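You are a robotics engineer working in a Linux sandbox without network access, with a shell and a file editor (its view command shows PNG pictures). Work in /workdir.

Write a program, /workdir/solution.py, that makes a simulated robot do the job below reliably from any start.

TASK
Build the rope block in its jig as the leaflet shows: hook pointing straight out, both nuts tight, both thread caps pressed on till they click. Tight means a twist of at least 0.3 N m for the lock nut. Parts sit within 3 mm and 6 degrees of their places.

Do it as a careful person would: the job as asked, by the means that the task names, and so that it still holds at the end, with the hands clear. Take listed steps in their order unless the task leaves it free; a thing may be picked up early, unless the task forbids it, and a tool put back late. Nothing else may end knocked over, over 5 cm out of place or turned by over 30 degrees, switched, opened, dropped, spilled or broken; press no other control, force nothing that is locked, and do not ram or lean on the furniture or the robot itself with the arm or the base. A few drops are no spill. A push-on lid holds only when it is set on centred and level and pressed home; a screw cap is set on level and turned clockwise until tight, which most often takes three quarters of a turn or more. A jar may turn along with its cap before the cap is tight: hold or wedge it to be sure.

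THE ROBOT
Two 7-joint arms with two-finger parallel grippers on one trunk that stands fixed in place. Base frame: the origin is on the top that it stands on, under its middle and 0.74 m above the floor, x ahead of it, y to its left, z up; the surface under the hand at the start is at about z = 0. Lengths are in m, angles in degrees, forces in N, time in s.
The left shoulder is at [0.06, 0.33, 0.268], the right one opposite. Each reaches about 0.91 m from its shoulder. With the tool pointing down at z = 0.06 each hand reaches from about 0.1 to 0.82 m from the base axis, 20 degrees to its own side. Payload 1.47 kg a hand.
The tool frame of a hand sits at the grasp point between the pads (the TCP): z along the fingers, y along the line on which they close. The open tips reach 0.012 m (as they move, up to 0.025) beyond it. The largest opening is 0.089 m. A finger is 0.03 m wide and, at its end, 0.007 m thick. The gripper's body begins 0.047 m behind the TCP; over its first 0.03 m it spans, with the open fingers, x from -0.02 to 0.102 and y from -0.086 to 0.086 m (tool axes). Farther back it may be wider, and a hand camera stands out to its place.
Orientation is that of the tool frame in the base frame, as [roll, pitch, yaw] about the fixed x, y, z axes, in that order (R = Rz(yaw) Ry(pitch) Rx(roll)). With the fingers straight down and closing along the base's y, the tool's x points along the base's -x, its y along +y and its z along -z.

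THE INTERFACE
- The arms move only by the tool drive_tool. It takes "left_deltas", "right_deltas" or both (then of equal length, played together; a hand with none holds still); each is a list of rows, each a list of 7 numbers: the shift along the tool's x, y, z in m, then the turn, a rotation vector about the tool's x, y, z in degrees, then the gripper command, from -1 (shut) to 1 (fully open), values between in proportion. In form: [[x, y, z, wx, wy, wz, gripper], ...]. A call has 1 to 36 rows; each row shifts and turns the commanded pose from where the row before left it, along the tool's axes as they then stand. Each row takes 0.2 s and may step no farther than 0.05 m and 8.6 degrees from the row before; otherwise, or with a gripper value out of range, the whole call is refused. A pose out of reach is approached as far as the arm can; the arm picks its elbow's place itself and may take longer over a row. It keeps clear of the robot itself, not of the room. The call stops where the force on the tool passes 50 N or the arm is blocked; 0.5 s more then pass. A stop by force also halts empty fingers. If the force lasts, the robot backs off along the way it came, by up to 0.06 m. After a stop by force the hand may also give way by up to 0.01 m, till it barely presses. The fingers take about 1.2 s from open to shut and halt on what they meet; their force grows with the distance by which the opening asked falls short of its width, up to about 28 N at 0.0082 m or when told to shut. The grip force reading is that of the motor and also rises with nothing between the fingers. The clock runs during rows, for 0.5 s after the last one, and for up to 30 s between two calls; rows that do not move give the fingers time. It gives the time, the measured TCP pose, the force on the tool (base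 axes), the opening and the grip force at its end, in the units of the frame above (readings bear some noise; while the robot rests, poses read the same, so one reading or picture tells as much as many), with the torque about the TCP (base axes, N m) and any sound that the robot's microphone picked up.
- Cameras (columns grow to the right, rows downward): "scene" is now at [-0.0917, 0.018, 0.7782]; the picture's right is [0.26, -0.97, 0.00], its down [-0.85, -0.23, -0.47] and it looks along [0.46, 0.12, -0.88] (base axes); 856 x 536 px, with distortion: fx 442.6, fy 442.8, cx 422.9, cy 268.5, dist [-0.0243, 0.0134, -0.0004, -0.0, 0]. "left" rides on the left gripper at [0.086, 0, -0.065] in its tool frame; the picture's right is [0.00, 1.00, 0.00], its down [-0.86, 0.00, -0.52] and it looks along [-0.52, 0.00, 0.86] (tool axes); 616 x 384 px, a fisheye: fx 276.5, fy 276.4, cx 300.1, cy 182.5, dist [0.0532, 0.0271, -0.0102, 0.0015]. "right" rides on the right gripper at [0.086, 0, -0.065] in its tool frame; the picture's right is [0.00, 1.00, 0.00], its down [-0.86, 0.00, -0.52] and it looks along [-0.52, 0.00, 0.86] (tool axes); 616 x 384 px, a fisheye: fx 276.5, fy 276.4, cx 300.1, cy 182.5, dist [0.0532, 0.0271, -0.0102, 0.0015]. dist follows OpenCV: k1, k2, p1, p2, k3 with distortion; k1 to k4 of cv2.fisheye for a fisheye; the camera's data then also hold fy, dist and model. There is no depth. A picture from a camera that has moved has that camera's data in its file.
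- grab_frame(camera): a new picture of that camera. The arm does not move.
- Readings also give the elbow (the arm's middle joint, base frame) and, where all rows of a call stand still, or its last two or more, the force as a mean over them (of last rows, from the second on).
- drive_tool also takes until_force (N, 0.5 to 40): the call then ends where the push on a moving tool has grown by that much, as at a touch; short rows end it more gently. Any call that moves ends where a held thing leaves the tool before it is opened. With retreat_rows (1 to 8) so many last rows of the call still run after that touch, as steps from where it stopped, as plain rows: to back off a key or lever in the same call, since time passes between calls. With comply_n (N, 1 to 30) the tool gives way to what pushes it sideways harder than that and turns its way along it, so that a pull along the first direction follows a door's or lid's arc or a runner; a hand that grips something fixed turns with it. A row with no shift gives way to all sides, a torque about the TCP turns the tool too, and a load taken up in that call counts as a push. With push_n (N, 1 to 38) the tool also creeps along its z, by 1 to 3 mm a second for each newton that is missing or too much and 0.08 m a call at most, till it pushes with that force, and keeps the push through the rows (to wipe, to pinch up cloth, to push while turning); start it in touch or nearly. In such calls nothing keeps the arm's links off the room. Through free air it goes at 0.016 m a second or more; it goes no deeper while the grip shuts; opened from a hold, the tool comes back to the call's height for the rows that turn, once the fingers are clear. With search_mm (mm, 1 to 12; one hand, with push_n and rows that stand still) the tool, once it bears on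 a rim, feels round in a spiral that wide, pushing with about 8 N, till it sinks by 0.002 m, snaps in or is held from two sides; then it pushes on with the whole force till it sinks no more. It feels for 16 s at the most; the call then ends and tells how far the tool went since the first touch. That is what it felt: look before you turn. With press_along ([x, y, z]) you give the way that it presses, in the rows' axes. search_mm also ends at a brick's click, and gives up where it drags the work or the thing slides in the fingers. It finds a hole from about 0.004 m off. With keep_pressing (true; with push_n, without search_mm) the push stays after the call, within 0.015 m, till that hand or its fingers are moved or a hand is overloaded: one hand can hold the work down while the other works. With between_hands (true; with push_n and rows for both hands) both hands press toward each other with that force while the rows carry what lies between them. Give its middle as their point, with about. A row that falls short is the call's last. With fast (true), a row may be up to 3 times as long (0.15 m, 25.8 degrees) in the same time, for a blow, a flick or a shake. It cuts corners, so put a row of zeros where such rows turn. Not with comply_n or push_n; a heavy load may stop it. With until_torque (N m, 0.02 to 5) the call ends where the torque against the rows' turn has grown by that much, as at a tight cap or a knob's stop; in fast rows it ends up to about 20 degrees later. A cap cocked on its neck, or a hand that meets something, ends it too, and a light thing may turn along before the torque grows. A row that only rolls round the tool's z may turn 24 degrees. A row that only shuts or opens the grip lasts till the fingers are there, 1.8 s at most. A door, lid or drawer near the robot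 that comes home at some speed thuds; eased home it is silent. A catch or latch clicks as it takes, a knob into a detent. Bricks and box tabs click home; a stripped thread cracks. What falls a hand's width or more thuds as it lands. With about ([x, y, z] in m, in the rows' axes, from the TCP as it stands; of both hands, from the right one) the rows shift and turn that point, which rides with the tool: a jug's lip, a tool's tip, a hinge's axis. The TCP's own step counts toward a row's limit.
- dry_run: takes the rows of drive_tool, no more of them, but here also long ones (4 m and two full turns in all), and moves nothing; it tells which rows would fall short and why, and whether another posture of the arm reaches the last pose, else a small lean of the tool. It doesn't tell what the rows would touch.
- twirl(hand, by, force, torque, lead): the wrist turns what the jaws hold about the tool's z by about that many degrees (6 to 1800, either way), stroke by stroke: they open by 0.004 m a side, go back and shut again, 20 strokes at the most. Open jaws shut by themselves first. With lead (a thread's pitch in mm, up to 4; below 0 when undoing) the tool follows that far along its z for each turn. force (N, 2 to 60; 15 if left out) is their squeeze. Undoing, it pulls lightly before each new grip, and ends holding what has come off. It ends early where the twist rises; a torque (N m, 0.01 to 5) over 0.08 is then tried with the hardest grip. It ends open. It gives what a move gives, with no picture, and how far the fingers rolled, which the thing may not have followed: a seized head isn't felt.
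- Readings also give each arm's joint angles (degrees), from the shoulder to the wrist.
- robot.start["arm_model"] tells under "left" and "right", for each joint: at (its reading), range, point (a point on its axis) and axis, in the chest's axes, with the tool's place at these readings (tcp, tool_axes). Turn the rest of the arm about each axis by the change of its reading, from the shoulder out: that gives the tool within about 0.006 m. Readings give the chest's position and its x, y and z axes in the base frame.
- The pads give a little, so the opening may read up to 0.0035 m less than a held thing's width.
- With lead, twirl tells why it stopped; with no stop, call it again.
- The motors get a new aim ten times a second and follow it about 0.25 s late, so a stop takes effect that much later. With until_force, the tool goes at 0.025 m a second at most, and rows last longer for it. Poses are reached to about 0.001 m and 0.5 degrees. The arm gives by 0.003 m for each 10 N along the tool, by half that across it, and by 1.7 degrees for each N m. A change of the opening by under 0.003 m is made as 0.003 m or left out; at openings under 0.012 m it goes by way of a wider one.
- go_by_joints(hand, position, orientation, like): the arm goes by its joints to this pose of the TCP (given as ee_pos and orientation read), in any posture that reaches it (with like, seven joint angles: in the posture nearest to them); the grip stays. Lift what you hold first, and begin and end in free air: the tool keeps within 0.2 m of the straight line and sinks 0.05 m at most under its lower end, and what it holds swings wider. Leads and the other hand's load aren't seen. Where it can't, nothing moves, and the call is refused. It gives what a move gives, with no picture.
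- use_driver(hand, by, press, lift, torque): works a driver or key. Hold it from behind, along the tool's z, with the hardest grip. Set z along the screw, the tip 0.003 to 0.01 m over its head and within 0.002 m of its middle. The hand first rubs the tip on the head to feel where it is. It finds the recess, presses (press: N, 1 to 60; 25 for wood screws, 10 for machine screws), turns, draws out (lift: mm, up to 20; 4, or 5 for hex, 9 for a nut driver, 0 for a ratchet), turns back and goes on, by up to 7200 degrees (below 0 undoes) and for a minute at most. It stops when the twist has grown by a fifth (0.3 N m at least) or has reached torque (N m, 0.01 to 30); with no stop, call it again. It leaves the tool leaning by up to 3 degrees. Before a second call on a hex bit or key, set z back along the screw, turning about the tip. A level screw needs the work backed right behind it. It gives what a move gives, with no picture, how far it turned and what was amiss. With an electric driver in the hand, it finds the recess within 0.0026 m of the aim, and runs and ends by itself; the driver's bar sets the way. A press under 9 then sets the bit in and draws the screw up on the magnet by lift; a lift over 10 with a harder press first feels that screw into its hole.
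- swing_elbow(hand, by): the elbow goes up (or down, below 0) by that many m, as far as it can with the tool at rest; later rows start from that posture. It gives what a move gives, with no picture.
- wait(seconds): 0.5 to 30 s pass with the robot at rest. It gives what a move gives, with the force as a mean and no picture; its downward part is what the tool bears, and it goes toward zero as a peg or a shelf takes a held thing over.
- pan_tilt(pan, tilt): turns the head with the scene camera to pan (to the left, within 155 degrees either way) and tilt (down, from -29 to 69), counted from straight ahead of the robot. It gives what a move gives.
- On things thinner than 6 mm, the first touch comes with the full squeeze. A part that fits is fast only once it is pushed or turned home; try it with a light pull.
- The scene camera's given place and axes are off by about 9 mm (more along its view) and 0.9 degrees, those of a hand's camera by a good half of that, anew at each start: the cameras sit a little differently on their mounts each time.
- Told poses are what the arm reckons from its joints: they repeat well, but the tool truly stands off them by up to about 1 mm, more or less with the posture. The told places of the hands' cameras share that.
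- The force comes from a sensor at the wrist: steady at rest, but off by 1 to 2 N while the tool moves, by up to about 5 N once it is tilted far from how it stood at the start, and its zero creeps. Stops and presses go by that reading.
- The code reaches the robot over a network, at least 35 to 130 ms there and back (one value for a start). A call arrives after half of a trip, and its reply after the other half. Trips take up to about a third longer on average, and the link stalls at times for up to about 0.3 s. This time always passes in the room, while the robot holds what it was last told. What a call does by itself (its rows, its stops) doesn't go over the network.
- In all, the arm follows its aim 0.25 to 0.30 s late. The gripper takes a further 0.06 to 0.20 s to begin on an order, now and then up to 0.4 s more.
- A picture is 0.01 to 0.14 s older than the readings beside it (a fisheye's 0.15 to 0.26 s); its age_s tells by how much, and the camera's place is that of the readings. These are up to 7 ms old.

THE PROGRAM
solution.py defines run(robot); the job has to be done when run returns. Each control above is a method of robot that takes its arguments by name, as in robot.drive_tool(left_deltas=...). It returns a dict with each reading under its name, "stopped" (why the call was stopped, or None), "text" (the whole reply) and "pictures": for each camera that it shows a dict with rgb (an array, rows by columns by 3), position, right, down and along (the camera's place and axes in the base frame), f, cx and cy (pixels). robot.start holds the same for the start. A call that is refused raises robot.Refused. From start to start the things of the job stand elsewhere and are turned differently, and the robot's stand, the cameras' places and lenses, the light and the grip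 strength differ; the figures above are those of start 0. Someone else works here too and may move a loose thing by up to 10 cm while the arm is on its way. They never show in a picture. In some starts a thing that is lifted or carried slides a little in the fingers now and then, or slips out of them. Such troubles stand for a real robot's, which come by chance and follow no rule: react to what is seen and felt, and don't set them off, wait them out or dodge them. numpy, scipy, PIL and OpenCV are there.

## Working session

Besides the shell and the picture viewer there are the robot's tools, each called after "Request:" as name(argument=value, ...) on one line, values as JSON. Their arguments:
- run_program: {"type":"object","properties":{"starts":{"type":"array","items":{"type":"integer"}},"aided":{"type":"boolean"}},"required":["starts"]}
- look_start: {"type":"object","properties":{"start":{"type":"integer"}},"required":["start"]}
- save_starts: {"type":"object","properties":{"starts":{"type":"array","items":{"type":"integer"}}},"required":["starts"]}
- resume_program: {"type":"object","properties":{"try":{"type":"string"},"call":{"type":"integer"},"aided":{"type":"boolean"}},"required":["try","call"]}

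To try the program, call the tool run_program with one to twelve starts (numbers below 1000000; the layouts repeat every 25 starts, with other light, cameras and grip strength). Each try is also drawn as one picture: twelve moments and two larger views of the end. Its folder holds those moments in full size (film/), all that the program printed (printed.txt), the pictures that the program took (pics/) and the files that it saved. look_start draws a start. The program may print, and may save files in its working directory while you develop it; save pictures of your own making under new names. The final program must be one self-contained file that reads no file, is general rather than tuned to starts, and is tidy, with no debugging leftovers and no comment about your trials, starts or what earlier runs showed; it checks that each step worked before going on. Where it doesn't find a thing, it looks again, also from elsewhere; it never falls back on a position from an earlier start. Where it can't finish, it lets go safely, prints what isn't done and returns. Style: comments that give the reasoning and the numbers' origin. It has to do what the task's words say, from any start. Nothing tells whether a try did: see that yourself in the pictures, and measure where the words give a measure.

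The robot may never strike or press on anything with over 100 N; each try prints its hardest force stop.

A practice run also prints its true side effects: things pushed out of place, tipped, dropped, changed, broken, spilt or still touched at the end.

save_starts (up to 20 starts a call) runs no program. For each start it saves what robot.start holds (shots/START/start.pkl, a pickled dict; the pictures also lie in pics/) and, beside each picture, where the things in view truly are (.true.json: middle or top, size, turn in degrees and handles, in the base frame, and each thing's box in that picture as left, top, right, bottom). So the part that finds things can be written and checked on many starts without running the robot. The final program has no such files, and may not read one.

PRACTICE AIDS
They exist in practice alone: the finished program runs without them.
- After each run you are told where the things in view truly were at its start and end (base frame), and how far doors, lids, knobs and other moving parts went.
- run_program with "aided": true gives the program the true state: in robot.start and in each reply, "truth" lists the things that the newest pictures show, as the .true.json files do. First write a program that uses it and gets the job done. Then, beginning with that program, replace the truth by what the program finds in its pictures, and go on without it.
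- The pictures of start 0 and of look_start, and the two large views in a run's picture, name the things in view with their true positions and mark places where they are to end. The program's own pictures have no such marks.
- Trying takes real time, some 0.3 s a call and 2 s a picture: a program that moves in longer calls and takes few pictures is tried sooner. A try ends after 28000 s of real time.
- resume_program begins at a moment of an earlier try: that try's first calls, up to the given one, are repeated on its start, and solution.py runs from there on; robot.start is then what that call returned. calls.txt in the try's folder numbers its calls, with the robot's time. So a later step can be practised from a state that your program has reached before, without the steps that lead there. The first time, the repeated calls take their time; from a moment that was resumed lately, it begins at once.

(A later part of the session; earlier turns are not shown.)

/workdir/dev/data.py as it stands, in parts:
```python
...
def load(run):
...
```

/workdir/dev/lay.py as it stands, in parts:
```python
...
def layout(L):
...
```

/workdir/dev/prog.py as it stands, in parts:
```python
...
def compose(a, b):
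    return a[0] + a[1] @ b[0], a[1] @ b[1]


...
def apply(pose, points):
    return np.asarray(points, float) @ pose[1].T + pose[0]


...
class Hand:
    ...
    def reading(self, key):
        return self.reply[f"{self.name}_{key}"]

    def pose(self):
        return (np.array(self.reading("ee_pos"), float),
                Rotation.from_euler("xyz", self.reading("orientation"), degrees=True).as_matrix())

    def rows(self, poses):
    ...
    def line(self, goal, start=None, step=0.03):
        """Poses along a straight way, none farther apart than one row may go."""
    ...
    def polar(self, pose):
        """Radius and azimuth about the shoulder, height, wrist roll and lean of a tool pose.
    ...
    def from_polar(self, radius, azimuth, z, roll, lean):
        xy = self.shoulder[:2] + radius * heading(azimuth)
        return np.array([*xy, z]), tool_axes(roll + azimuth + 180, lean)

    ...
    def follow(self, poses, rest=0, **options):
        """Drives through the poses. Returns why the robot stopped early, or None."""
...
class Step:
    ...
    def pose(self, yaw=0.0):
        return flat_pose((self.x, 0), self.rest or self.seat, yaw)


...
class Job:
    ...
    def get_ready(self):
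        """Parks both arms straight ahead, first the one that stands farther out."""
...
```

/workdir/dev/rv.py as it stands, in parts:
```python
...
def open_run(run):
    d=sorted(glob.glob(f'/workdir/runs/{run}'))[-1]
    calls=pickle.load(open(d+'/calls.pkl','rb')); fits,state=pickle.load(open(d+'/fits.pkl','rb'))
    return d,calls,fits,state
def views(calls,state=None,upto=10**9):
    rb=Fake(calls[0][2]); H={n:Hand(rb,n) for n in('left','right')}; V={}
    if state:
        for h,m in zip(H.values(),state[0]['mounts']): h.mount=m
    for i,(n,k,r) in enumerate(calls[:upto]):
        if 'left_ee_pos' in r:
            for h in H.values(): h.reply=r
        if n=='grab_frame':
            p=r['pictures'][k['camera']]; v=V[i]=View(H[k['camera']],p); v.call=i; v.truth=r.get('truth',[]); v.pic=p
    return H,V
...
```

```bash
cd /workdir/dev; python3 - <<'E'
from rv import *
d,calls,fits,state=open_run('028_start418')
am=calls[0][2]['arm_model']['left']
for k,v in am.items(): print(k,np.round(v,4).tolist())
for i in range(386,398):
    n,k,r=calls[i]
    if n=='grab_frame': continue
    print(i,n,{a:(len(b) if isinstance(b,list) and a.endswith('deltas') else b) for a,b in k.items()})
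    print('    ',r.get('left_ee_pos'),r.get('left_orientation'),r.get('left_joint angles'),r.get('left_elbow'),r.get('stopped'),[ (a,str(b)[:200]) for a,b in r.items() if 'short' in a or 'note' in a])
print(calls[393][2]['text']); print(calls[394][2]['text'][-500:])
E
```

```text
at [83.89, -33.31, -52.48, 128.3, -26.81, 75.13, -136.17]
range [[-175.0, 175.0], [-116.0, 118.0], [-175.0, 175.0], [-3.0, 181.0], [-175.0, 175.0], [-95.0, 178.0], [-175.0, 175.0]]
point [[0.06, 0.33, 0.0], [0.06, 0.33, 0.0], [0.0429, 0.49, 0.2449], [0.0871, 0.4678, 0.2625], [0.363, 0.2516, 0.2418], [0.363, 0.2516, 0.2418], [0.4179, 0.1989, 0.1449]]
axis [[0.0, 0.0, -1.0], [0.9943, 0.1064, 0.0], [0.0585, -0.546, -0.8357], [0.535, 0.7239, -0.4355], [-0.6976, 0.6693, 0.2556], [0.6924, 0.7215, 0.0005], [-0.0012, 0.0004, 1.0]]Traceback (most recent call last):
  File "<stdin>", line 4, in <module>
    return _wrapfunc(a, 'round', decimals=decimals, out=out)
    return _wrapit(obj, method, *args, **kwds)
    result = getattr(arr, method)(*args, **kwds)
numpy._core._exceptions._UFuncOutputCastingError: Cannot cast ufunc 'multiply' output from dtype('float64') to dtype('bool') with casting rule 'same_kind'
```

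```bash
cd /workdir/dev; python3 - <<'E'
from rv import *
d,calls,fits,state=open_run('028_start418')
am=calls[0][2]['arm_model']['left']
print({k:v for k,v in am.items() if k not in('at','range','point','axis')})
for i in range(386,398):
    n,k,r=calls[i]
    if n=='grab_frame': continue
    print(i,n,{a:(len(b) if isinstance(b,list) and a.endswith('deltas') else np.round(b,2).tolist() if isinstance(b,list) else b) for a,b in k.items()})
    print('    ',r.get('left_ee_pos'),r.get('left_orientation'),r.get('left_joint angles'),r.get('left_elbow'),r.get('stopped'),[ (a,str(b)[:200]) for a,b in r.items() if 'short' in a or 'note' in a])
print(calls[393][2]['text'][-500:]); print(calls[394][2]['text'][-500:])
E
```

```text
{'slides': [False, False, False, False, False, False, False], 'tcp': [0.4181, 0.1988, -0.0049], 'tool_axes': [[-1.0, -0.0001, -0.0012], [-0.0001, 1.0, -0.0004], [0.0012, -0.0004, -1.0]]}
386 go_by_joints {'hand': 'left', 'position': [0.36, 0.33, 0.35], 'orientation': [180.0, 0.0, -0.0], 'like': [-0.0, -25.0, 0.0, 135.0, 0.0, 70.0, -0.0]}
     [0.36, 0.33, 0.3499] [-179.9, 0.3, 0.2] [0.2, -34.2, -0.1, 127.6, -0.1, 86.9, 0.3] [-0.0609, 0.3309, 0.54] None []
387 dry_run {'left_deltas': 10}
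     None None None None None []
388 drive_tool {'left_deltas': 10}
     [0.2184, 0.3298, 0.1196] [179.9, 10.0, 0.0] [0.2, -54.8, -0.3, 174.8, -0.1, 70.0, 0.1] [-0.149, 0.331, 0.4802] None []
389 wait {'seconds': 0.5}
     [0.2186, 0.3298, 0.1199] [179.9, 10.0, 0.0] [0.2, -54.8, -0.3, 174.7, -0.1, 70.0, 0.1] [-0.149, 0.331, 0.4802] None []
391 dry_run {'left_deltas': 6}
     None None None None None []
392 drive_tool {'left_deltas': 6}
     [0.219, 0.3293, 0.0482] [179.9, 10.0, 0.0] [-10.7, -39.7, 17.0, 181.1, 15.0, 48.6, -9.4] [-0.0831, 0.2869, 0.5251] None []
393 drive_tool {'left_deltas': 6, 'until_force': 6}
     [0.2183, 0.3292, 0.0444] [179.9, 10.0, 0.0] [-14.5, -39.3, 23.1, 181.1, 20.3, 48.0, -12.7] [-0.0778, 0.273, 0.5249] None []
394 drive_tool {'left_deltas': 3}
     [0.2185, 0.3294, 0.0893] [179.9, 9.9, 0.0] [-14.8, -52.0, 19.9, 177.8, 16.9, 63.7, -12.6] [-0.1291, 0.2611, 0.487] None []
395 drive_tool {'left_deltas': 4}
     [0.2182, 0.3295, 0.1503] [179.9, 9.9, 0.1] [-16.2, -59.5, 16.1, 170.3, 12.7, 78.5, -12.6] [-0.1541, 0.253, 0.4599] None []
396 drive_tool {'left_deltas': 10}
     [0.3609, 0.3285, 0.3496] [-179.8, 0.3, 0.1] [-23.2, -36.0, 16.3, 127.3, 9.2, 87.8, -10.2] [-0.0549, 0.2649, 0.5349] None []
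397 go_by_joints {'hand': 'left', 'position': [0.36, 0.33, 0.35], 'orientation': [180.0, 0.0, -0.0], 'like': [-0.0, -25.0, 0.0, 135.0, 0.0, 70.0, 0.0]}
     [0.3605, 0.3298, 0.3502] [-179.9, 0.0, 0.1] [-0.1, -34.4, 0.2, 127.7, 0.0, 86.6, 0.1] [-0.0621, 0.3299, 0.5391] None []
0 degrees)
right_ee_pos: [0.3599, -0.3304, 0.3501]
right_orientation: [180.0, -0.1, 0.1]
right_ft_force: [-0.2, -0.2, 0.0]
right_moment: [0.03, -0.03, 0.0]
right_grip_width: 0.0887
right_gripper_force: 0.1
right_joint angles: [0.3, -34.6, -0.2, 127.9, -0.1, 86.6, 0.0]
right_elbow: [-0.0631, -0.3311, 0.5391]
left joints allow a turn about the tool's z of: [160.0, 0.0]
chest position: [0.0001, -0.0, 0.268]
chest axes: [[1.0, 0.0, 0.0], [0.0, 1.0, 0.0], [0.0, 0.0, 1.0]]
head pan, tilt: [12.6, 62.3]
11, 0.487]
right_ee_pos: [0.3599, -0.3304, 0.35]
right_orientation: [180.0, -0.1, 0.1]
right_ft_force: [-0.3, -0.1, 0.0]
right_moment: [0.02, -0.04, 0.0]
right_grip_width: 0.0887
right_gripper_force: 0.1
right_joint angles: [0.3, -34.6, -0.2, 127.8, -0.1, 86.6, 0.0]
right_elbow: [-0.0631, -0.3311, 0.5391]
left joints allow a turn about the tool's z of: [160.0, -60.0]
chest position: [0.0001, -0.0, 0.268]
chest axes: [[1.0, 0.0, 0.0], [0.0, 1.0, 0.0], [0.0, 0.0, 1.0]]
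head pan, tilt: [12.6, 62.3]
```

```bash
cd /workdir/dev; cat > t35.py <<'E'
from rv import *
d,calls,fits,state=open_run('028_start418')
am=calls[0][2]['arm_model']['left']; chest=np.array([0,0,.268])
def fk(q):
    T=(np.zeros(3),np.eye(3)); pts=[]
    for a,b,p,ax in zip(q,am['at'],am['point'],am['axis']):
        p=np.array(p); pts.append(apply(T,p)+chest)
        R=Rotation.from_rotvec(np.array(ax)/np.linalg.norm(ax)*(a-b),degrees=True).as_matrix(); T=compose(T,(p-R@p,R))
    pos,R=compose(T,(np.array(am['tcp']),np.array(am['tool_axes']).T))
    return (pos+chest,R),pts
def ik(goal,q0,j5):
    def res(q):
        (p,R),_=fk(q); return np.r_[(p-goal[0])*100,Rotation.from_matrix(R.T@goal[1]).as_rotvec()*20,(q[4]-j5)*.1]
    r=least_squares(res,q0); return r.x,r.cost
if __name__=='__main__':
  print(fk([0.2, -54.8, -0.3, 174.8, -0.1, 70.0, 0.1])[0])
  H,V=views(calls,state,5); h=H['left']
  for r,z in ((.3,.2),(.24,.15),(.24,.1),(.2,.12),(.16,.03),(.10,.03)):
    g=h.from_polar(r,0,z,0,0); q=np.array([0,-40,0,160,0,60,0.]); print(r,z)
    for j5 in range(0,181,20):
        q,c=ik(g,q,j5); _,P=fk(q); print('  ',q.round(0),round(c,3),'elbow',(P[3]-[.06,.33,0]).round(2),'wrist',(P[4]-[.06,.33,0]).round(2))
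E
python3 t35.py
```

```text
(array([0.21807651, 0.32969898, 0.11940809]), array([[ 9.84792329e-01,  4.38205525e-04, -1.73739222e-01],
       [-1.87848035e-06, -9.99996884e-01, -2.53000472e-03],
       [-1.73739800e-01,  2.49188680e-03, -9.84789257e-01]]))
0.3 0.2
   [  0. -33.  -0. 151.  -0.  61.   0.] 0.0 elbow [-0.11 -0.    0.54] wrist [0.22 0.   0.45]
   [-34. -38.  30. 150.  20.  65. -18.] 0.0 elbow [-0.1  -0.1   0.53] wrist [ 0.23 -0.02  0.45]
   [-61. -54.  51. 148.  40.  77. -36.] 0.0 elbow [-0.07 -0.21  0.47] wrist [ 0.24 -0.04  0.45]
   [-88. -88.  56. 144.  60. 107. -57.] 0.0 elbow [ 0.03 -0.29  0.31] wrist [ 0.26 -0.06  0.45]
   [-140. -131.   23.  139.   74.  162.  -82.] 0.21 elbow [ 0.21 -0.15  0.11] wrist [ 0.29 -0.08  0.45]
   [-151. -135.   13.  139.   79.  170.  -81.] 2.982 elbow [ 0.22 -0.11  0.1 ] wrist [ 0.29 -0.08  0.44]
   [-195. -131.  -24.  144.  120.  201.  -57.] 0.0 elbow [0.25 0.05 0.11] wrist [ 0.26 -0.06  0.45]
   [-188. -134.  -15.  148.  140.  197.  -36.] 0.0 elbow [0.25 0.02 0.1 ] wrist [ 0.24 -0.04  0.45]
   [-184. -135.   -8.  150.  160.  196.  -18.] 0.0 elbow [0.24 0.01 0.1 ] wrist [ 0.23 -0.02  0.45]
   [-180. -135.    0.  151.  180.  196.   -0.] 0.0 elbow [0.24 0.   0.1 ] wrist [0.22 0.   0.45]
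0.24 0.15
   [  0. -44.  -0. 167.   0.  58.   0.] 0.0 elbow [-0.17 -0.    0.51] wrist [0.16 0.   0.4 ]
   [-23. -47.  24. 166.  20.  61. -17.] 0.0 elbow [-0.16 -0.09  0.5 ] wrist [ 0.17 -0.02  0.4 ]
   [-46. -60.  45. 164.  40.  72. -34.] 0.0 elbow [-0.14 -0.19  0.45] wrist [ 0.18 -0.04  0.4 ]
   [-73. -91.  58. 160.  60. 102. -55.] 0.0 elbow [-0.05 -0.29  0.29] wrist [ 0.2  -0.06  0.4 ]
   [-113. -137.   41.  155.   71.  151.  -77.] 0.434 elbow [ 0.12 -0.2   0.08] wrist [ 0.22 -0.07  0.39]
   [-119. -142.   37.  156.   75.  156.  -77.] 3.85 elbow [ 0.13 -0.17  0.06] wrist [ 0.22 -0.07  0.39]
   [-208. -139.  -38.  160.  120.  208.  -55.] 0.0 elbow [0.21 0.08 0.08] wrist [ 0.2  -0.06  0.4 ]
   [-196. -145.  -24.  164.  140.  201.  -34.] 0.0 elbow [0.21 0.04 0.06] wrist [ 0.18 -0.04  0.4 ]
   [-188. -147.  -12.  166.  160.  199.  -17.] 0.0 elbow [0.2  0.02 0.05] wrist [ 0.17 -0.02  0.4 ]
   [-180. -148.    0.  167.  180.  199.   -0.] 0.0 elbow [0.2  0.   0.05] wrist [0.16 0.   0.4 ]
0.24 0.1
   [  0. -37.  -0. 172.  -0.  45.   0.] 0.0 elbow [-0.13 -0.    0.53] wrist [0.16 0.   0.35]
   [-19. -39.  24. 171.  20.  47. -14.] 0.0 elbow [-0.13 -0.07  0.53] wrist [ 0.17 -0.02  0.35]
   [-39. -47.  46. 169.  40.  55. -29.] 0.0 elbow [-0.12 -0.15  0.49] wrist [ 0.17 -0.04  0.35]
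   [-58. -69.  64. 166.  60.  76. -46.] 0.0 elbow [-0.1  -0.25  0.39] wrist [ 0.19 -0.05  0.35]
   [ -83. -125.   67.  163.   80.  129.  -62.] 0.0 elbow [ 0.02 -0.26  0.12] wrist [ 0.2  -0.07  0.35]
   [-163. -163.   -1.  163.  100.  180.  -62.] 0.0 elbow [ 0.13 -0.04  0.  ] wrist [ 0.2  -0.07  0.35]
   [-181. -163.  -16.  166.  120.  185.  -46.] 0.0 elbow [ 0.13 -0.01  0.  ] wrist [ 0.19 -0.05  0.35]
   [-183. -164.  -14.  169.  140.  186.  -29.] 0.0 elbow [ 0.13 -0.01 -0.  ] wrist [ 0.17 -0.04  0.35]
   [-183. -165.   -8.  171.  160.  186.  -14.] 0.0 elbow [ 0.13 -0.   -0.  ] wrist [ 0.17 -0.02  0.35]
   [-180. -165.    0.  172.  180.  186.   -0.] 0.0 elbow [ 0.13  0.   -0.  ] wrist [0.16 0.   0.35]
0.2 0.12
   [  0. -54.   0. 176.   0.  58.   0.] 0.0 elbow [-0.21  0.    0.48] wrist [0.12 0.   0.37]
   [-17. -57.  21. 176.  20.  61. -15.] 0.0 elbow [-0.2  -0.08  0.47] wrist [ 0.13 -0.02  0.37]
   [-36. -66.  42. 174.  40.  71. -31.] 0.0 elbow [-0.18 -0.18  0.42] wrist [ 0.14 -0.04  0.37]
   [-60. -94.  59. 170.  60.  99. -51.] 0.0 elbow [-0.11 -0.28  0.28] wrist [ 0.15 -0.06  0.37]
   [ -96. -142.   52.  165.   72.  149.  -73.] 0.409 elbow [ 0.06 -0.2   0.06] wrist [ 0.18 -0.07  0.36]
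   [-102. -150.   49.  166.   76.  156.  -72.] 3.65 elbow [ 0.08 -0.17  0.03] wrist [ 0.18 -0.07  0.36]
   [-216. -145.  -47.  170.  120.  209.  -51.] 0.0 elbow [0.18 0.08 0.05] wrist [ 0.15 -0.06  0.37]
   [-202. -153.  -32.  174.  140.  202.  -31.] 0.0 elbow [0.17 0.04 0.03] wrist [ 0.14 -0.04  0.37]
   [-191. -156.  -16.  176.  160.  199.  -15.] 0.0 elbow [0.16 0.02 0.02] wrist [ 0.13 -0.02  0.37]
   [-180. -157.    0.  176.  180.  199.   -0.] 0.0 elbow [0.16 0.   0.02] wrist [ 0.12 -0.    0.37]
0.16 0.03
   [  0. -49.  -0. 191.   0.  38.   0.] 0.0 elbow [-0.19  0.    0.5 ] wrist [0.08 0.   0.28]
   [ -4. -49.  16. 191.  20.  39.  -9.] 0.0 elbow [-0.19 -0.03  0.5 ] wrist [ 0.09 -0.01  0.28]
   [-11. -50.  34. 190.  40.  43. -19.] 0.0 elbow [-0.19 -0.07  0.49] wrist [ 0.09 -0.02  0.28]
   [-22. -57.  55. 188.  60.  53. -29.] 0.0 elbow [-0.2  -0.12  0.45] wrist [ 0.09 -0.04  0.28]
   [-34. -80.  79. 185.  80.  79. -39.] 0.0 elbow [-0.21 -0.2   0.33] wrist [ 0.1  -0.05  0.28]
   [ -33. -120.  103.  185.  100.  121.  -39.] 0.0 elbow [-0.18 -0.18  0.11] wrist [ 0.1  -0.05  0.28]
   [ -19. -139.  128.  188.  120.  143.  -29.] 0.0 elbow [-0.14 -0.1   0.03] wrist [ 0.09 -0.04  0.28]
   [  -9. -143.  149.  190.  140.  151.  -19.] 0.0 elbow [-0.14 -0.05  0.01] wrist [ 0.09 -0.02  0.28]
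   [  -3. -143.  165.  191.  160.  153.   -9.] 0.0 elbow [-0.14 -0.02  0.  ] wrist [ 0.09 -0.01  0.28]
   [  -0. -143.  180.  191.  180.  154.    0.] 0.0 elbow [-0.14  0.    0.  ] wrist [0.08 0.   0.28]
0.1 0.03
   [   0. -118.    0.  203.   -0.   99.    0.] 1.448 elbow [-0.28  0.    0.18] wrist [0.05 0.   0.28]
   [   7. -117.   23.  203.   20.   99.   -2.] 1.438 elbow [-0.28  0.01  0.18] wrist [ 0.05 -0.    0.28]
   [  11. -112.   44.  202.   40.  100.   -4.] 1.406 elbow [-0.29  0.02  0.19] wrist [ 0.05 -0.01  0.28]
   [  12. -108.   65.  201.   60.  102.   -8.] 1.351 elbow [-0.29  0.01  0.2 ] wrist [ 0.05 -0.01  0.28]
   [  11. -107.   87.  201.   80.  108.  -11.] 1.293 elbow [-0.29  0.    0.19] wrist [ 0.05 -0.01  0.28]
   [  11. -109.  108.  201.  100.  117.  -11.] 1.293 elbow [-0.28  0.    0.16] wrist [ 0.05 -0.01  0.28]
   [  12. -107.  128.  201.  120.  123.   -8.] 1.35 elbow [-0.27  0.02  0.15] wrist [ 0.05 -0.01  0.28]
   [  10. -103.  146.  202.  140.  124.   -4.] 1.406 elbow [-0.28  0.02  0.16] wrist [ 0.05 -0.01  0.28]
   [  6. -99. 163. 203. 160. 125.  -2.] 1.438 elbow [-0.28  0.01  0.17] wrist [ 0.05 -0.    0.28]
   [ -0. -98. 180. 203. 180. 125.   0.] 1.448 elbow [-0.28  0.    0.18] wrist [0.05 0.   0.28]
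```

```bash
cd /workdir/dev; cat > t36.py <<'E'
from t35 import *
H,V=views(calls,state,5); h=H['left']
for r,z in ((.3,.35),(.2,.35),(.3,.2),(.24,.15),(.2,.12),(.16,.03),(.10,.12),(.10,.03)):
    g=h.from_polar(r,0,z,0,0); q=np.array([0,-10,0,150,180,-40,-180.]); print(r,z)
    for j5 in range(180,79,-20):
        q,c=ik(g,q,j5); _,P=fk(q); print('  ',q.round(0),round(c,3),'elbow',(P[3]-[.06,.33,0]).round(2),'wrist',(P[4]-[.06,.33,0]).round(2))
E
python3 t36.py
```

```text
0.3 0.35
   [  -0.   -5.    0.  103.  180.  -83. -180.] 0.0 elbow [ 0.03 -0.    0.56] wrist [ 0.38 -0.    0.6 ]
   [  88.  -22.  -65.  104.  160.  -86. -155.] 0.0 elbow [0.04 0.09 0.55] wrist [ 0.37 -0.03  0.6 ]
   [ 109.  -48.  -59.  108.  140.  -99. -127.] 0.0 elbow [0.11 0.17 0.49] wrist [ 0.35 -0.06  0.6 ]
   [ 141.  -84.  -38.  116.  124. -131.  -87.] 0.099 elbow [0.24 0.16 0.34] wrist [ 0.3  -0.08  0.6 ]
   [ 142.  -85.  -38.  116.  123. -132.  -87.] 2.79 elbow [0.25 0.15 0.33] wrist [ 0.3  -0.08  0.6 ]
   [ 143.  -87.  -37.  116.  121. -134.  -87.] 9.135 elbow [0.25 0.15 0.33] wrist [ 0.3  -0.08  0.59]
0.2 0.35
   [   0.  -24.    0.  120.  180.  -84. -180.] 0.0 elbow [-0.07 -0.    0.56] wrist [ 0.28 -0.    0.6 ]
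   [  66.  -37.  -35.  122.  160.  -89. -143.] 0.0 elbow [-0.03  0.14  0.53] wrist [ 0.26 -0.05  0.6 ]
   [ 122.  -73.  -34.  130.  143. -115.  -86.] 0.063 elbow [0.17 0.21 0.39] wrist [ 0.2  -0.08  0.6 ]
   [ 123.  -74.  -34.  130.  142. -115.  -86.] 2.658 elbow [0.17 0.21 0.39] wrist [ 0.2  -0.08  0.6 ]
   [ 123.  -74.  -34.  130.  141. -116.  -86.] 9.052 elbow [0.17 0.21 0.39] wrist [ 0.2  -0.08  0.59]
   [ 124.  -74.  -34.  130.  140. -116.  -86.] 19.241 elbow [0.17 0.21 0.39] wrist [ 0.2  -0.08  0.59]
0.3 0.2
   [  -0.   -2.    0.  124.  180.  -58. -180.] 0.0 elbow [ 0.04 -0.    0.56] wrist [ 0.38 -0.    0.45]
   [  91.  -18.  -78.  125.  160.  -61. -157.] 0.0 elbow [0.05 0.08 0.55] wrist [ 0.37 -0.03  0.45]
   [ 101.  -39.  -74.  128.  140.  -71. -133.] 0.0 elbow [0.08 0.16 0.5 ] wrist [ 0.35 -0.06  0.45]
   [ 114.  -72.  -65.  132.  120.  -95. -108.] 0.0 elbow [0.15 0.23 0.38] wrist [ 0.32 -0.07  0.45]
   [ 144. -118.  -43.  139.  106. -141.  -82.] 0.211 elbow [0.25 0.13 0.17] wrist [ 0.29 -0.08  0.45]
   [ 151. -124.  -38.  139.  101. -148.  -81.] 2.985 elbow [0.25 0.1  0.14] wrist [ 0.29 -0.08  0.44]
0.24 0.15
   [   0.   -9.    0.  140.  180.  -49. -180.] 0.0 elbow [ 0.01 -0.    0.57] wrist [ 0.32 -0.    0.4 ]
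   [  68.  -19.  -56.  141.  160.  -51. -154.] 0.0 elbow [0.02 0.08 0.55] wrist [ 0.31 -0.03  0.4 ]
   [  88.  -38.  -65.  144.  140.  -61. -129.] 0.0 elbow [0.04 0.16 0.51] wrist [ 0.29 -0.06  0.4 ]
   [ 106.  -72.  -65.  149.  120.  -87. -102.] 0.0 elbow [0.12 0.25 0.38] wrist [ 0.26 -0.07  0.4 ]
   [ 130. -119.  -55.  155.  109. -131.  -77.] 0.435 elbow [0.21 0.18 0.15] wrist [ 0.22 -0.07  0.39]
   [ 133. -125.  -54.  156.  105. -136.  -77.] 3.854 elbow [0.21 0.16 0.13] wrist [ 0.22 -0.07  0.39]
0.2 0.12
   [   0.  -13.    0.  150.  180.  -43. -180.] 0.0 elbow [-0.01 -0.    0.57] wrist [ 0.28 -0.    0.37]
   [  56.  -20.  -45.  151.  160.  -45. -153.] 0.0 elbow [-0.01  0.08  0.56] wrist [ 0.27 -0.03  0.37]
   [  81.  -38.  -59.  154.  140.  -55. -126.] 0.0 elbow [0.02 0.16 0.52] wrist [ 0.24 -0.06  0.37]
   [101. -71. -65. 160. 120. -81. -98.] 0.0 elbow [0.1  0.26 0.38] wrist [ 0.21 -0.08  0.37]
   [ 124. -122.  -62.  165.  108. -128.  -73.] 0.41 elbow [0.18 0.19 0.13] wrist [ 0.18 -0.07  0.36]
   [ 127. -131.  -62.  166.  104. -137.  -72.] 3.655 elbow [0.18 0.16 0.09] wrist [ 0.18 -0.07  0.36]
0.16 0.03
   [   0.   -4.   -0.  161.  180.  -22. -180.] 0.0 elbow [ 0.03 -0.    0.56] wrist [ 0.24 -0.    0.28]
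   [  68.   -9.  -60.  162.  160.  -24. -152.] 0.0 elbow [0.03 0.04 0.56] wrist [ 0.23 -0.04  0.28]
   [  83.  -19.  -67.  166.  140.  -28. -126.] 0.0 elbow [0.04 0.08 0.55] wrist [ 0.2  -0.06  0.28]
   [  93.  -35.  -72.  170.  120.  -40. -102.] 0.0 elbow [0.06 0.15 0.52] wrist [ 0.18 -0.07  0.28]
   [101. -71. -82. 174. 100. -72. -85.] 0.0 elbow [0.1  0.26 0.37] wrist [ 0.15 -0.08  0.28]
   [ 102. -125.  -96.  174.   80. -124.  -85.] 0.0 elbow [0.1  0.22 0.1 ] wrist [ 0.15 -0.08  0.28]
0.1 0.12
   [   0.  -37.    0.  168.  180.  -49. -180.] 0.0 elbow [-0.13  0.    0.53] wrist [ 0.18 -0.    0.37]
   [  44.  -43.  -23.  169.  160.  -53. -141.] 0.0 elbow [-0.11  0.13  0.51] wrist [ 0.16 -0.05  0.37]
   [ 88. -70. -41. 175. 140. -74. -96.] 0.0 elbow [0.02 0.26 0.4 ] wrist [ 0.11 -0.08  0.37]
   [112. -98. -48. 180. 132. -98. -68.] 0.953 elbow [0.15 0.26 0.26] wrist [ 0.08 -0.07  0.36]
   [ 113. -101.  -52.  180.  129. -101.  -67.] 5.07 elbow [0.15 0.25 0.24] wrist [ 0.08 -0.07  0.36]
   [ 114. -107.  -56.  181.  124. -106.  -65.] 12.367 elbow [0.16 0.25 0.21] wrist [ 0.08 -0.07  0.35]
0.1 0.03
   [   0.  -15.    0.  173.  180.  -22. -180.] 0.0 elbow [-0.02 -0.    0.56] wrist [ 0.18 -0.    0.28]
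   [  39.  -18.  -26.  174.  160.  -24. -147.] 0.0 elbow [-0.02  0.05  0.56] wrist [ 0.16 -0.04  0.28]
   [  67.  -28.  -42.  178.  140.  -30. -115.] 0.0 elbow [-0.01  0.11  0.54] wrist [ 0.13 -0.07  0.28]
   [ 88. -48. -58. 183. 120. -46. -89.] 0.0 elbow [0.04 0.2  0.49] wrist [ 0.1  -0.08  0.28]
   [100. -81. -79. 186. 100. -80. -74.] 0.0 elbow [0.1  0.27 0.32] wrist [ 0.08 -0.07  0.28]
   [  99. -120. -104.  186.   80. -121.  -74.] 0.0 elbow [0.09 0.24 0.11] wrist [ 0.08 -0.07  0.28]
```

```bash
cd /workdir; cat > solution.py <<'E'
import sys; sys.path.insert(0,'/workdir/dev')
from prog import *
def run(robot):
    j=Job(robot); j.get_ready(); h=j.hands[0]
    def show(t): print(t,h.reply['time'],np.round(h.polar(h.pose()),3).tolist(),h.reading('joint angles'),h.reading('elbow'),h.reply['stopped'])
    def go(g,like):
        try:
            h.reply=robot.go_by_joints(hand=h.name,position=g[0].tolist(),orientation=Rotation.from_matrix(g[1]).as_euler('xyz',degrees=True).tolist(),like=like); h.aim=g; show('go'); return True
        except robot.Refused as e: print('refused',str(e)[:300]); return False
    def mv(*p):
        way=h.line(h.from_polar(*p)); r=robot.dry_run(left_deltas=h.rows(way))
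        if 'left hand would fall short' in r: print('short',p,r['left hand would fall short'][:200]); return
        h.follow(way); show(p)
    g=h.from_polar(.3,0,.35,0,0); F=[60,-12,-45,104,165,-85,-160]
    if not go(g,F):
        go(h.from_polar(.47,0,.62,0,-80),[0,-34,0,128,0,5,0])
        if not go(g,F):
            go(h.from_polar(.47,0,.5,0,-80),[0,-34,0,128,165,-5,-165]); go(g,F)
    h.opening=.036
    for p in ((.3,0,.2,0,0),(.2,0,.12,0,0),(.102,-4,.11,0,0),(.102,-4,.05,0,0),(.102,-4,.11,0,0),(.102,-4,.11,50,0),(.102,-4,.05,50,0),(.102,-4,.11,-50,0),(.102,-4,.05,-50,0),(.15,-40,.11,0,0),(.15,-90,.11,0,0),(.15,-90,.06,0,0),(.15,-90,.11,0,0),(.2,-40,.11,0,0),(.35,0,.11,0,0),(.42,0,.08,60,0),(.42,0,.08,120,0),(.3,0,.35,60,0),(.3,0,.35,0,0)): mv(*p)
    go(g,[0,-25,0,135,0,70,0])
E
```

```text
(no output)
```

Request:
run_program(starts=[17], aided=false)

```text
start 17: the program ran to its end; ended at 49 s after 39 calls; force stops 0; side effects: none; picture: runs/029_start17/film.png
truly, at the start (base frame, m): rope sheave middle [0.206, 0.475, 0.008], turned -19.0 degrees; rope sheave middle [0.122, 0.0, 0.008], turned 82.0 degrees; rope sheave middle [0.097, 0.188, 0.008], turned -135.0 degrees; divider plate middle [0.2, -0.273, 0.016], turned -90.0 degrees; black spacer middle [0.162, 0.322, 0.008], turned 91.0 degrees; divider plate middle [0.29, -0.273, 0.016], turned -90.0 degrees; black spacer middle [0.269, 0.193, 0.008], turned 39.0 degrees; top cheek plate middle [0.38, -0.273, 0.017], turned -90.0 degrees; brass hook bush middle [0.357, 0.115, 0.008], turned 151.0 degrees; lifting hook middle [0.404, 0.229, 0.008], turned 3.0 degrees; lock nut middle [0.471, 0.348, 0.006], turned 34.0 degrees; thread cap middle [0.238, -0.157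, 0.008], turned 163.0 degrees; lock nut middle [0.219, 0.196, 0.006], turned -103.0 degrees; thread cap middle [0.388, 0.163, 0.008], turned 103.0 degrees; block leaflet middle [0.583, -0.053, 0.133], turned -93.0 degrees; pinned cheek plate middle [0.25, 0.004, 0.051], turned -90.0 degrees
truly, at the end (base frame, m): rope sheave middle [0.206, 0.475, 0.008], turned -19.0 degrees; rope sheave middle [0.122, 0.0, 0.008], turned 82.0 degrees; rope sheave middle [0.097, 0.188, 0.008], turned -135.0 degrees; divider plate middle [0.2, -0.273, 0.016], turned -90.0 degrees; black spacer middle [0.162, 0.322, 0.008], turned 91.0 degrees; divider plate middle [0.29, -0.273, 0.016], turned -90.0 degrees; black spacer middle [0.269, 0.193, 0.008], turned 39.0 degrees; top cheek plate middle [0.38, -0.273, 0.017], turned -90.0 degrees; brass hook bush middle [0.357, 0.115, 0.008], turned 151.0 degrees; lifting hook middle [0.404, 0.229, 0.008], turned 3.0 degrees; lock nut middle [0.471, 0.348, 0.006], turned 34.0 degrees; thread cap middle [0.238, -0.157, 0.008], turned 163.0 degrees; lock nut middle [0.219, 0.196, 0.006], turned -103.0 degrees; thread cap middle [0.388, 0.163, 0.008], turned 103.0 degrees; blue box spanner middle [0.28, -0.4, 0.054], turned 0.0 degrees; block leaflet middle [0.583, -0.053, 0.133], turned -93.0 degrees
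009 m and 0.0 degrees; no clear posture reaches the last pose from here)
short (0.102, -4, 0.11, 0, 0) row 4 (row 4: the arm would meet the robot's body; short by 0.02 m and 1.0 degrees; no clear posture reaches the last pose from here; it does with the tool turned by [1.0, 15.0, 0.0] degrees about the
short (0.102, -4, 0.11, 50, 0) row 6 (row 6: the arm would meet the robot's body; short by 0.015 m and 7.0 degrees; no clear posture reaches the last pose from here)
short (0.102, -4, 0.05, 50, 0) row 6 (row 6: the arm would meet the robot's body; short by 0.02 m and 8.0 degrees; no clear posture reaches the last pose from here)
short (0.102, -4, 0.11, -50, 0) row 7 (row 7: the arm would meet the robot's body; short by 0.013 m and 7.0 degrees; no clear posture reaches the last pose from here)
short (0.102, -4, 0.05, -50, 0) row 6, 7 (row 6: the arm would meet the robot's body; short by 0.009 m and 4.0 degrees; no clear posture reaches the last pose from here)
(0.15, -40, 0.11, 0, 0) 25.0 [0.15, -40.266, 0.11, 0.266, 0.0] [95.1, -31.9, -37.7, 162.2, 153.7, -47.2, -139.6] [0.1029, 0.4461, 0.539] None
(0.15, -90, 0.11, 0, 0) 27.2 [0.15, -90.115, 0.11, 0.114, 0.1] [139.8, -29.6, -34.6, 161.6, 156.9, -45.9, -144.6] [0.1609, 0.3756, 0.5439] None
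(0.15, -90, 0.06, 0, 0) 28.4 [0.15, -89.656, 0.06, -0.144, 0.2] [143.4, -18.4, -41.8, 164.0, 156.7, -32.4, -146.7] [0.125, 0.3352, 0.5579] None
(0.15, -90, 0.11, 0, 0) 29.8 [0.15, -89.847, 0.11, 0.047, -0.0] [139.9, -30.0, -34.8, 161.7, 156.6, -46.0, -144.3] [0.163, 0.377, 0.5428] None
(0.2, -40, 0.11, 0, 0) 32.0 [0.2, -39.919, 0.109, 0.119, 0.1] [115.0, -28.9, -58.2, 153.5, 146.7, -47.9, -135.6] [0.15, 0.4169, 0.5379] None
(0.35, 0, 0.11, 0, 0) 34.4 [0.35, 0.065, 0.11, -0.264, 0.3] [121.9, -35.8, -103.3, 122.8, 137.3, -56.5, -137.3] [0.1991, 0.4572, 0.499] None
(0.42, 0, 0.08, 60, 0) 36.8 [0.419, 0.041, 0.08, 59.959, 0.2] [142.7, -39.9, -126.1, 105.7, 141.0, -55.2, -86.0] [0.2539, 0.425, 0.4729] None
(0.42, 0, 0.08, 120, 0) 39.2 [0.42, 0.082, 0.08, 120.118, 0.0] [146.6, -37.0, -132.3, 105.2, 146.1, -53.0, -30.0] [0.2518, 0.4101, 0.481] None
(0.3, 0, 0.35, 60, 0) 42.0 [0.299, 0.019, 0.35, 59.781, 0.0] [92.1, -26.8, -64.9, 104.5, 155.9, -87.7, -89.4] [0.1121, 0.441, 0.54] None
(0.3, 0, 0.35, 0, 0) 44.4 [0.3, 0.038, 0.35, -0.138, 0.1] [104.7, -41.6, -61.8, 106.4, 144.3, -95.1, -133.4] [0.1489, 0.4879, 0.5042] None
go 49.1 [0.3, 0.096, 0.349, 0.004, 0.0] [0.4, -34.5, -0.5, 127.9, 0.0, 86.6, 0.1] [-0.0629, 0.331, 0.5389] None
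```

```bash
cd /workdir; head -8 runs/029_start17/printed.txt | cut -c1-330; cat runs/029_start17/calls.txt | sed -n 7,14p
```

```text
go 18.2 [0.3, -0.134, 0.35, 0.134, -0.3] [59.3, -9.5, -51.1, 103.0, 172.5, -82.7, -170.4] [0.087, 0.364, 0.562] None
(0.3, 0, 0.2, 0, 0) 20.0 [0.299, 0.0, 0.199, 0.0, 0.1] [92.2, -20.5, -77.5, 125.1, 157.1, -61.6, -153.1] [0.1149, 0.4199, 0.5461] None
(0.2, 0, 0.12, 0, 0) 21.8 [0.2, 0.0, 0.12, 0.1, -0.1] [74.2, -31.1, -55.8, 153.2, 146.4, -50.6, -134.5] [0.0669, 0.4631, 0.534] None
short (0.102, -4, 0.11, 0, 0) row 4 (row 4: the arm would meet the robot's body; short by 0.02 m and 1.0 degrees; no clear posture reaches the last pose from here; it does with the tool turned by [1.0, 15.0, 0.0] degrees about the
short (0.102, -4, 0.05, 0, 0) row 4, 5 (row 4: the arm would meet the robot's body; short by 0.009 m and 0.0 degrees; no clear posture reaches the last pose from here)
short (0.102, -4, 0.11, 0, 0) row 4 (row 4: the arm would meet the robot's body; short by 0.02 m and 1.0 degrees; no clear posture reaches the last pose from here; it does with the tool turned by [1.0, 15.0, 0.0] degrees about the
short (0.102, -4, 0.11, 50, 0) row 6 (row 6: the arm would meet the robot's body; short by 0.015 m and 7.0 degrees; no clear posture reaches the last pose from here)
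short (0.102, -4, 0.05, 50, 0) row 6 (row 6: the arm would meet the robot's body; short by 0.02 m and 8.0 degrees; no clear posture reaches the last pose from here)
7 18.2 s go_by_joints
8 18.4 s dry_run
9 20.0 s drive_tool
10 20.2 s dry_run
11 21.8 s drive_tool
12 22.0 s dry_run
13 22.1 s dry_run
14 22.2 s dry_run
```

```bash
cd /workdir/dev; python3 - <<'E'
from rv import *
d,calls,fits,state=open_run('028_start418')
print({k:v for k,v in calls[393][2].items() if not k.startswith(('left_','right_','chest','truth','text','pictures'))})
print(calls[393][2]['text'][:900])
import collections
C=collections.Counter()
for run in glob.glob('/workdir/runs/028_*')+glob.glob('/workdir/runs/025_*'):
    calls=pickle.load(open(run+'/calls.pkl','rb'))
    for n,k,r in calls[1:]:
        if n!='dry_run':
            for a,b in r.items():
                if not a.startswith(('left_','right_','chest','truth','text','pictures','time','head')) and b: C[(n,a,re.sub(r'[-\d.]+','#',str(b))[:110]) if 're' in globals() else (n,a,__import__('re').sub(r'[-\d.]+','#',str(b))[:110])]+=1
for k,v in C.most_common(40): print(v,k)
E
cat lay.py | head -20
```

```text
{'stopped': None, 'time': 613.7, 'left hand out of reach, approached as far as the arm can': "row 2 (row 2: the arm would meet the robot's body; short by 0.004 m and 0.0 degrees)", "left joints allow a turn about the tool's z of": [160.0, 0.0], 'head pan, tilt': [12.6, 62.3]}
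time: 613.7
left_ee_pos: [0.2183, 0.3292, 0.0444]
left_orientation: [179.9, 10.0, 0.0]
left_ft_force: [-0.1, 0.4, 1.3]
left_moment: [-0.08, -0.06, 0.01]
left_grip_width: 0.0699
left_gripper_force: 0.0
left_joint angles: [-14.5, -39.3, 23.1, 181.1, 20.3, 48.0, -12.7]
left_elbow: [-0.0778, 0.273, 0.5249]
left hand out of reach, approached as far as the arm can: row 2 (row 2: the arm would meet the robot's body; short by 0.004 m and 0.0 degrees)
right_ee_pos: [0.3599, -0.3304, 0.3501]
right_orientation: [180.0, -0.1, 0.1]
right_ft_force: [-0.2, -0.2, 0.0]
right_moment: [0.03, -0.03, 0.0]
right_grip_width: 0.0887
right_gripper_force: 0.1
right_joint angles: [0.3, -34.6, -0.2, 127.9, -0.1, 86.6, 0.0]
right_elbow: [-0.0631, -0.3311, 0.5391]
left joints allow a turn about the tool's z of: [160.0, 0.0]
chest position: [0.0001, -0.0, 0.268]
chest axes: [[1.0, 0.0, 0.0], [0.0, 1.0, 0.0], [0.0, 0.0
3544 ('drive_tool', "right joints allow a turn about the tool's z of", '[#, #]')
3510 ('drive_tool', "left joints allow a turn about the tool's z of", '[#, #]')
766 ('drive_tool', 'stopped', 'stopped in row # (right hand): the force on the tool changed by as much as was asked; the commanded pose now l')
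462 ('drive_tool', 'stopped', 'stopped in row # (left hand): the force on the tool changed by as much as was asked; the commanded pose now li')
379 ('drive_tool', 'stopped in row 2 (right hand)', "the force on the tool changed by as much as was asked; the commanded pose now lies on the row's line, as far a")
354 ('drive_tool', 'stopped in row 2 (left hand)', "the force on the tool changed by as much as was asked; the commanded pose now lies on the row's line, as far a")
278 ('drive_tool', 'stopped in row 3 (right hand)', "the force on the tool changed by as much as was asked; the commanded pose now lies on the row's line, as far a")
60 ('twirl', 'fingers rolled', '#')
60 ('twirl', 'strokes', '#')
28 ('drive_tool', 'stopped in row 3 (left hand)', "the force on the tool changed by as much as was asked; the commanded pose now lies on the row's line, as far a")
23 ('drive_tool', 'stopped in row 4 (right hand)', "the force on the tool changed by as much as was asked; the commanded pose now lies on the row's line, as far a")
20 ('drive_tool', 'heard', 'snap')
13 ('drive_tool', 'stopped in row 25 (right hand)', "the force on the tool changed by as much as was asked; the commanded pose now lies on the row's line, as far a")
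12 ('drive_tool', 'stopped in row 21 (left hand)', "the force on the tool changed by as much as was asked; the commanded pose now lies on the row's line, as far a")
11 ('drive_tool', 'stopped in row 13 (left hand)', "the force on the tool changed by as much as was asked; the commanded pose now lies on the row's line, as far a")
10 ('drive_tool', 'stopped in row 12 (right hand)', "the force on the tool changed by as much as was asked; the commanded pose now lies on the row's line, as far a")
10 ('twirl', 'stopped', 'the twist at the wrist rose to the torque asked for')
9 ('drive_tool', 'stopped in row 9 (right hand)', "the force on the tool changed by as much as was asked; the commanded pose now lies on the row's line, as far a")
8 ('drive_tool', 'stopped in row 6 (right hand)', "the force on the tool changed by as much as was asked; the commanded pose now lies on the row's line, as far a")
8 ('drive_tool', 'stopped in row 4 (left hand)', "the force on the tool changed by as much as was asked; the commanded pose now lies on the row's line, as far a")
7 ('drive_tool', 'stopped in row 7 (right hand)', "the force on the tool changed by as much as was asked; the commanded pose now lies on the row's line, as far a")
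7 ('drive_tool', 'stopped in row 25 (left hand)', "the force on the tool changed by as much as was asked; the commanded pose now lies on the row's line, as far a")
6 ('drive_tool', 'stopped in row 5 (right hand)', "the force on the tool changed by as much as was asked; the commanded pose now lies on the row's line, as far a")
6 ('drive_tool', 'stopped in row 6 (left hand)', "the force on the tool changed by as much as was asked; the commanded pose now lies on the row's line, as far a")
6 ('drive_tool', 'stopped in row 26 (left hand)', "the force on the tool changed by as much as was asked; the commanded pose now lies on the row's line, as far a")
6 ('drive_tool', 'stopped', 'stopped in row # (left hand): the held thing left the tool; the commanded pose is now the measured one')
5 ('drive_tool', 'stopped in row 21 (right hand)', "the force on the tool changed by as much as was asked; the commanded pose now lies on the row's line, as far a")
5 ('drive_tool', 'stopped in row 8 (right hand)', "the force on the tool changed by as much as was asked; the commanded pose now lies on the row's line, as far a")
4 ('drive_tool', 'stopped in row 9 (left hand)', "the force on the tool changed by as much as was asked; the commanded pose now lies on the row's line, as far a")
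4 ('drive_tool', 'stopped in row 7 (left hand)', "the force on the tool changed by as much as was asked; the commanded pose now lies on the row's line, as far a")
4 ('drive_tool', 'stopped in row 22 (left hand)', "the force on the tool changed by as much as was asked; the commanded pose now lies on the row's line, as far a")
4 ('drive_tool', 'stopped in row 10 (right hand)', "the force on the tool changed by as much as was asked; the commanded pose now lies on the row's line, as far a")
3 ('drive_tool', 'stopped in row 10 (left hand)', "the force on the tool changed by as much as was asked; the commanded pose now lies on the row's line, as far a")
3 ('drive_tool', 'stopped in row 18 (left hand)', "the force on the tool changed by as much as was asked; the commanded pose now lies on the row's line, as far a")
3 ('drive_tool', 'stopped in row 20 (right hand)', "the force on the tool changed by as much as was asked; the commanded pose now lies on the row's line, as far a")
3 ('drive_tool', 'stopped in row 16 (left hand)', "the force on the tool changed by as much as was asked; the commanded pose now lies on the row's line, as far a")
3 ('drive_tool', 'heard', 'thud')
3 ('drive_tool', 'stopped in row 13 (right hand)', "the force on the tool changed by as much as was asked; the commanded pose now lies on the row's line, as far a")
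2 ('drive_tool', 'stopped in row 1 (right hand)', "the force on the tool changed by as much as was asked; the commanded pose now lies on the row's line, as far a")
2 ('drive_tool', 'stopped', 'stopped in row # (right hand): the held thing left the tool; the commanded pose is now the measured one')
import json,glob,numpy as np
def layout(L):
    out=[]
    for d in sorted(glob.glob('/workdir/shots/*'),key=lambda d:int(d.split('/')[-1])):
        if int(d.split('/')[-1])%25!=L: continue
        for c in ('scene','left','right'):
            T=json.load(open(f'{d}/pics/000_{c}.true.json')); T=T if isinstance(T,list) else T.get('things',T)
            for t in T:
                if not any(o['name']==t['name'] and np.hypot(*np.subtract(o['centre'][:2],t['centre'][:2]))<.012 for o in out): out.append(t)
    return out
if __name__=='__main__':
    import cv2
    S=300; W=np.full((5*300,5*380,3),255,np.uint8)
    col={'rope s':(120,120,120),'black ':(0,0,0),'brass ':(0,120,160),'lock n':(255,0,0),'thread':(0,120,255),'liftin':(0,220,220)}
    for L in range(25):
        ox,oy=L%5*380+190,L//5*300+285
        px=lambda p:(int(ox-p[1]*S),int(oy-p[0]*S))
        T=layout(L); cv2.putText(W,f'{L} ({len(T)})',(ox-185,oy-265),0,.6,(0,0,0))
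        for y,r in ((.33,.05),(-.33,.05),(0,.04)): cv2.circle(W,px((.06 if y else 0,y)),int(r*S),(200,200,200),2)
        for t in T:
```

```bash
cd /workdir; python3 - <<'E'
import glob,re,collections
S=collections.defaultdict(list)
for f in sorted(glob.glob('runs/028_*/log.txt')):
    step=None; seq=[]; last=0
    for l in open(f):
        m=re.match(r'\[(\d+) (\d+)s\] (.*)',l)
        if not m: continue
        c,t,s=int(m[1]),int(m[2]),m[3]
        if s.startswith('====='):
            if step and any('f' in x or 'F' in x for x in seq): S[step.split(' on ')[0]].append(f.split('start')[1][:3]+':'+' '.join(seq))
            step=s[6:]; seq=[]
        elif s.startswith('feel_for_hole'): seq.append(('f' if 'True' in s else 'F')+str(c-last))
        elif s.startswith('lower') and float(s.split()[1])>2: seq.append(str(round(float(s.split()[1]))))
        last=c
for k,v in S.items():
    print(k); 
    for x in v: print('   ',x)
E
```

```text
divider plate
    404:42 f1
    411:3 2 f1
    412:3 24 f1 21 f1 18 f1 15 f1 12 f1 10 f4 7 f7 5 f1
    414:66 f1 58 f1 50 f1 46 F18 60 f1 54 f1 45 f3 40 f1 36 f3 35 f9 33 f9 29 f1 25 f1 20 f2 17 f1 14 f3
    414:11 f1 5 f1
    417:43 f1
    419:3 24 f1
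    420:24 f1 4 f1
    422:24 f2 16 f1 7 f1 5 f1
    423:9 f1
brass bush
    404:40 f2 30 f1 25 f1 21 f1 13 f1 8 f1 3 f1
    411:40 f1
    417:40 f1
    418:41 f1
    420:40 f1 28 f1 17 f1 6 f1
    422:40 f1
    423:40 f2
top plate
    404:4 f1
    419:4 f1
    420:5 f1
    423:4 f1
lock nut
    404:10 f1
    411:10 f1
    412:10 f1
    412:10 f1
    419:11 f1
    420:11 f1
    420:3 11 f1 7 f1
    422:10 f2
    423:11 f2
hook
    411:16 f2
    414:16 f2 9 f1
    419:4 f8
    420:16 f2
spacer
    412:50 f1
    412:20 f1 10 f1
    414:20 f2
    418:21 f1
    420:20 f1
    422:20 f2 7 f1 3 f1
    423:19 f4
sheave
    412:20 f1
    422:46 f1
    423:44 f2
thread cap
    419:5 f1
```

```bash
cd /workdir/dev; python3 - <<'E'
from lay import *
for L in range(25):
    T=layout(L); lf=[t for t in T if 'leaflet' in t['name']]; jg=[t for t in T if 'pinned' in t['name']]
    near=sorted((round(min(np.hypot(t['centre'][0]-.06,t['centre'][1]-s*.33) for s in(1,-1)),3),t['name'].split()[-1]) for t in T)[:3]
    f=lambda t:(np.round(t[0]['centre'][:2],2).tolist(),[v for k,v in t[0].items() if 'turn' in k or 'yaw' in k]) if t else None
    print(L,f(lf),f(jg),[(float(a),b) for a,b in near])
E
```

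```text
0 ([0.56, 0.21], [-86.0]) ([0.25, 0.1], [-90.0]) [(0.124, 'bush'), (0.168, 'sheave'), (0.203, 'spacer')]
1 ([0.63, -0.12], [-90.0]) ([0.3, -0.05], [-90.0]) [(0.19, 'plate'), (0.23, 'sheave'), (0.271, 'cap')]
2 ([0.47, -0.37], [178.0]) ([0.55, 0.0], [180.0]) [(0.291, 'plate'), (0.313, 'spanner'), (0.332, 'cap')]
3 ([0.65, 0.0], [-95.0]) ([0.3, 0.05], [-90.0]) [(0.122, 'bush'), (0.124, 'spacer'), (0.195, 'sheave')]
4 ([0.65, -0.07], [-90.0]) ([0.3, 0.05], [-90.0]) [(0.143, 'bush'), (0.144, 'sheave'), (0.182, 'sheave')]
5 None ([0.25, -0.05], [-90.0]) [(0.112, 'sheave'), (0.132, 'cap'), (0.14, 'plate')]
6 ([0.63, -0.11], [-100.0]) ([0.3, 0.05], [-90.0]) [(0.124, 'sheave'), (0.218, 'plate'), (0.254, 'sheave')]
7 ([0.55, -0.12], [-90.0]) ([0.25, -0.05], [-90.0]) [(0.14, 'plate'), (0.176, 'sheave'), (0.199, 'sheave')]
8 ([0.6, -0.06], [-86.0]) ([0.25, -0.05], [-90.0]) [(0.143, 'plate'), (0.144, 'sheave'), (0.201, 'sheave')]
9 ([0.4, 0.35], [-2.0]) ([0.45, 0.0], [0.0]) [(0.195, 'spacer'), (0.204, 'hook'), (0.257, 'sheave')]
10 ([0.62, -0.01], [-89.0]) ([0.25, 0.0], [-90.0]) [(0.121, 'spacer'), (0.151, 'plate'), (0.208, 'sheave')]
11 ([0.62, -0.02], [-92.0]) ([0.25, 0.0], [-90.0]) [(0.151, 'plate'), (0.165, 'sheave'), (0.212, 'hook')]
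12 ([0.66, -0.16], [-87.0]) None [(0.147, 'nut'), (0.179, 'plate'), (0.192, 'bush')]
13 None ([0.3, -0.1], [-90.0]) [(0.178, 'spacer'), (0.195, 'plate'), (0.272, 'nut')]
14 ([0.66, -0.21], [-90.0]) ([0.3, -0.05], [-90.0]) [(0.19, 'plate'), (0.193, 'nut'), (0.245, 'spacer')]
15 ([0.56, 0.07], [-92.0]) ([0.3, 0.05], [-90.0]) [(0.126, 'sheave'), (0.182, 'spacer'), (0.218, 'plate')]
16 ([0.51, 0.34], [-4.0]) ([0.45, 0.0], [0.0]) [(0.121, 'sheave'), (0.127, 'nut'), (0.215, 'hook')]
17 ([0.58, -0.05], [-93.0]) ([0.25, 0.0], [-90.0]) [(0.102, 'spacer'), (0.147, 'sheave'), (0.151, 'plate')]
18 ([0.62, -0.01], [-91.0]) None [(0.13, 'bush'), (0.151, 'plate'), (0.161, 'sheave')]
19 ([0.62, 0.07], [-89.0]) ([0.25, 0.0], [-90.0]) [(0.118, 'spacer'), (0.151, 'plate'), (0.23, 'sheave')]
20 None ([0.3, -0.05], [-90.0]) [(0.19, 'plate'), (0.267, 'nut'), (0.272, 'sheave')]
21 None ([0.3, -0.05], [-90.0]) [(0.145, 'sheave'), (0.19, 'plate'), (0.208, 'spacer')]
22 ([0.67, -0.06], [-91.0]) ([0.3, 0.0], [-90.0]) [(0.198, 'plate'), (0.202, 'sheave'), (0.229, 'hook')]
23 ([0.62, -0.02], [-89.0]) ([0.25, 0.0], [-90.0]) [(0.145, 'plate'), (0.145, 'sheave'), (0.157, 'sheave')]
24 ([0.6, 0.18], [-90.0]) ([0.3, 0.1], [-90.0]) [(0.152, 'sheave'), (0.208, 'sheave'), (0.214, 'spacer')]
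```

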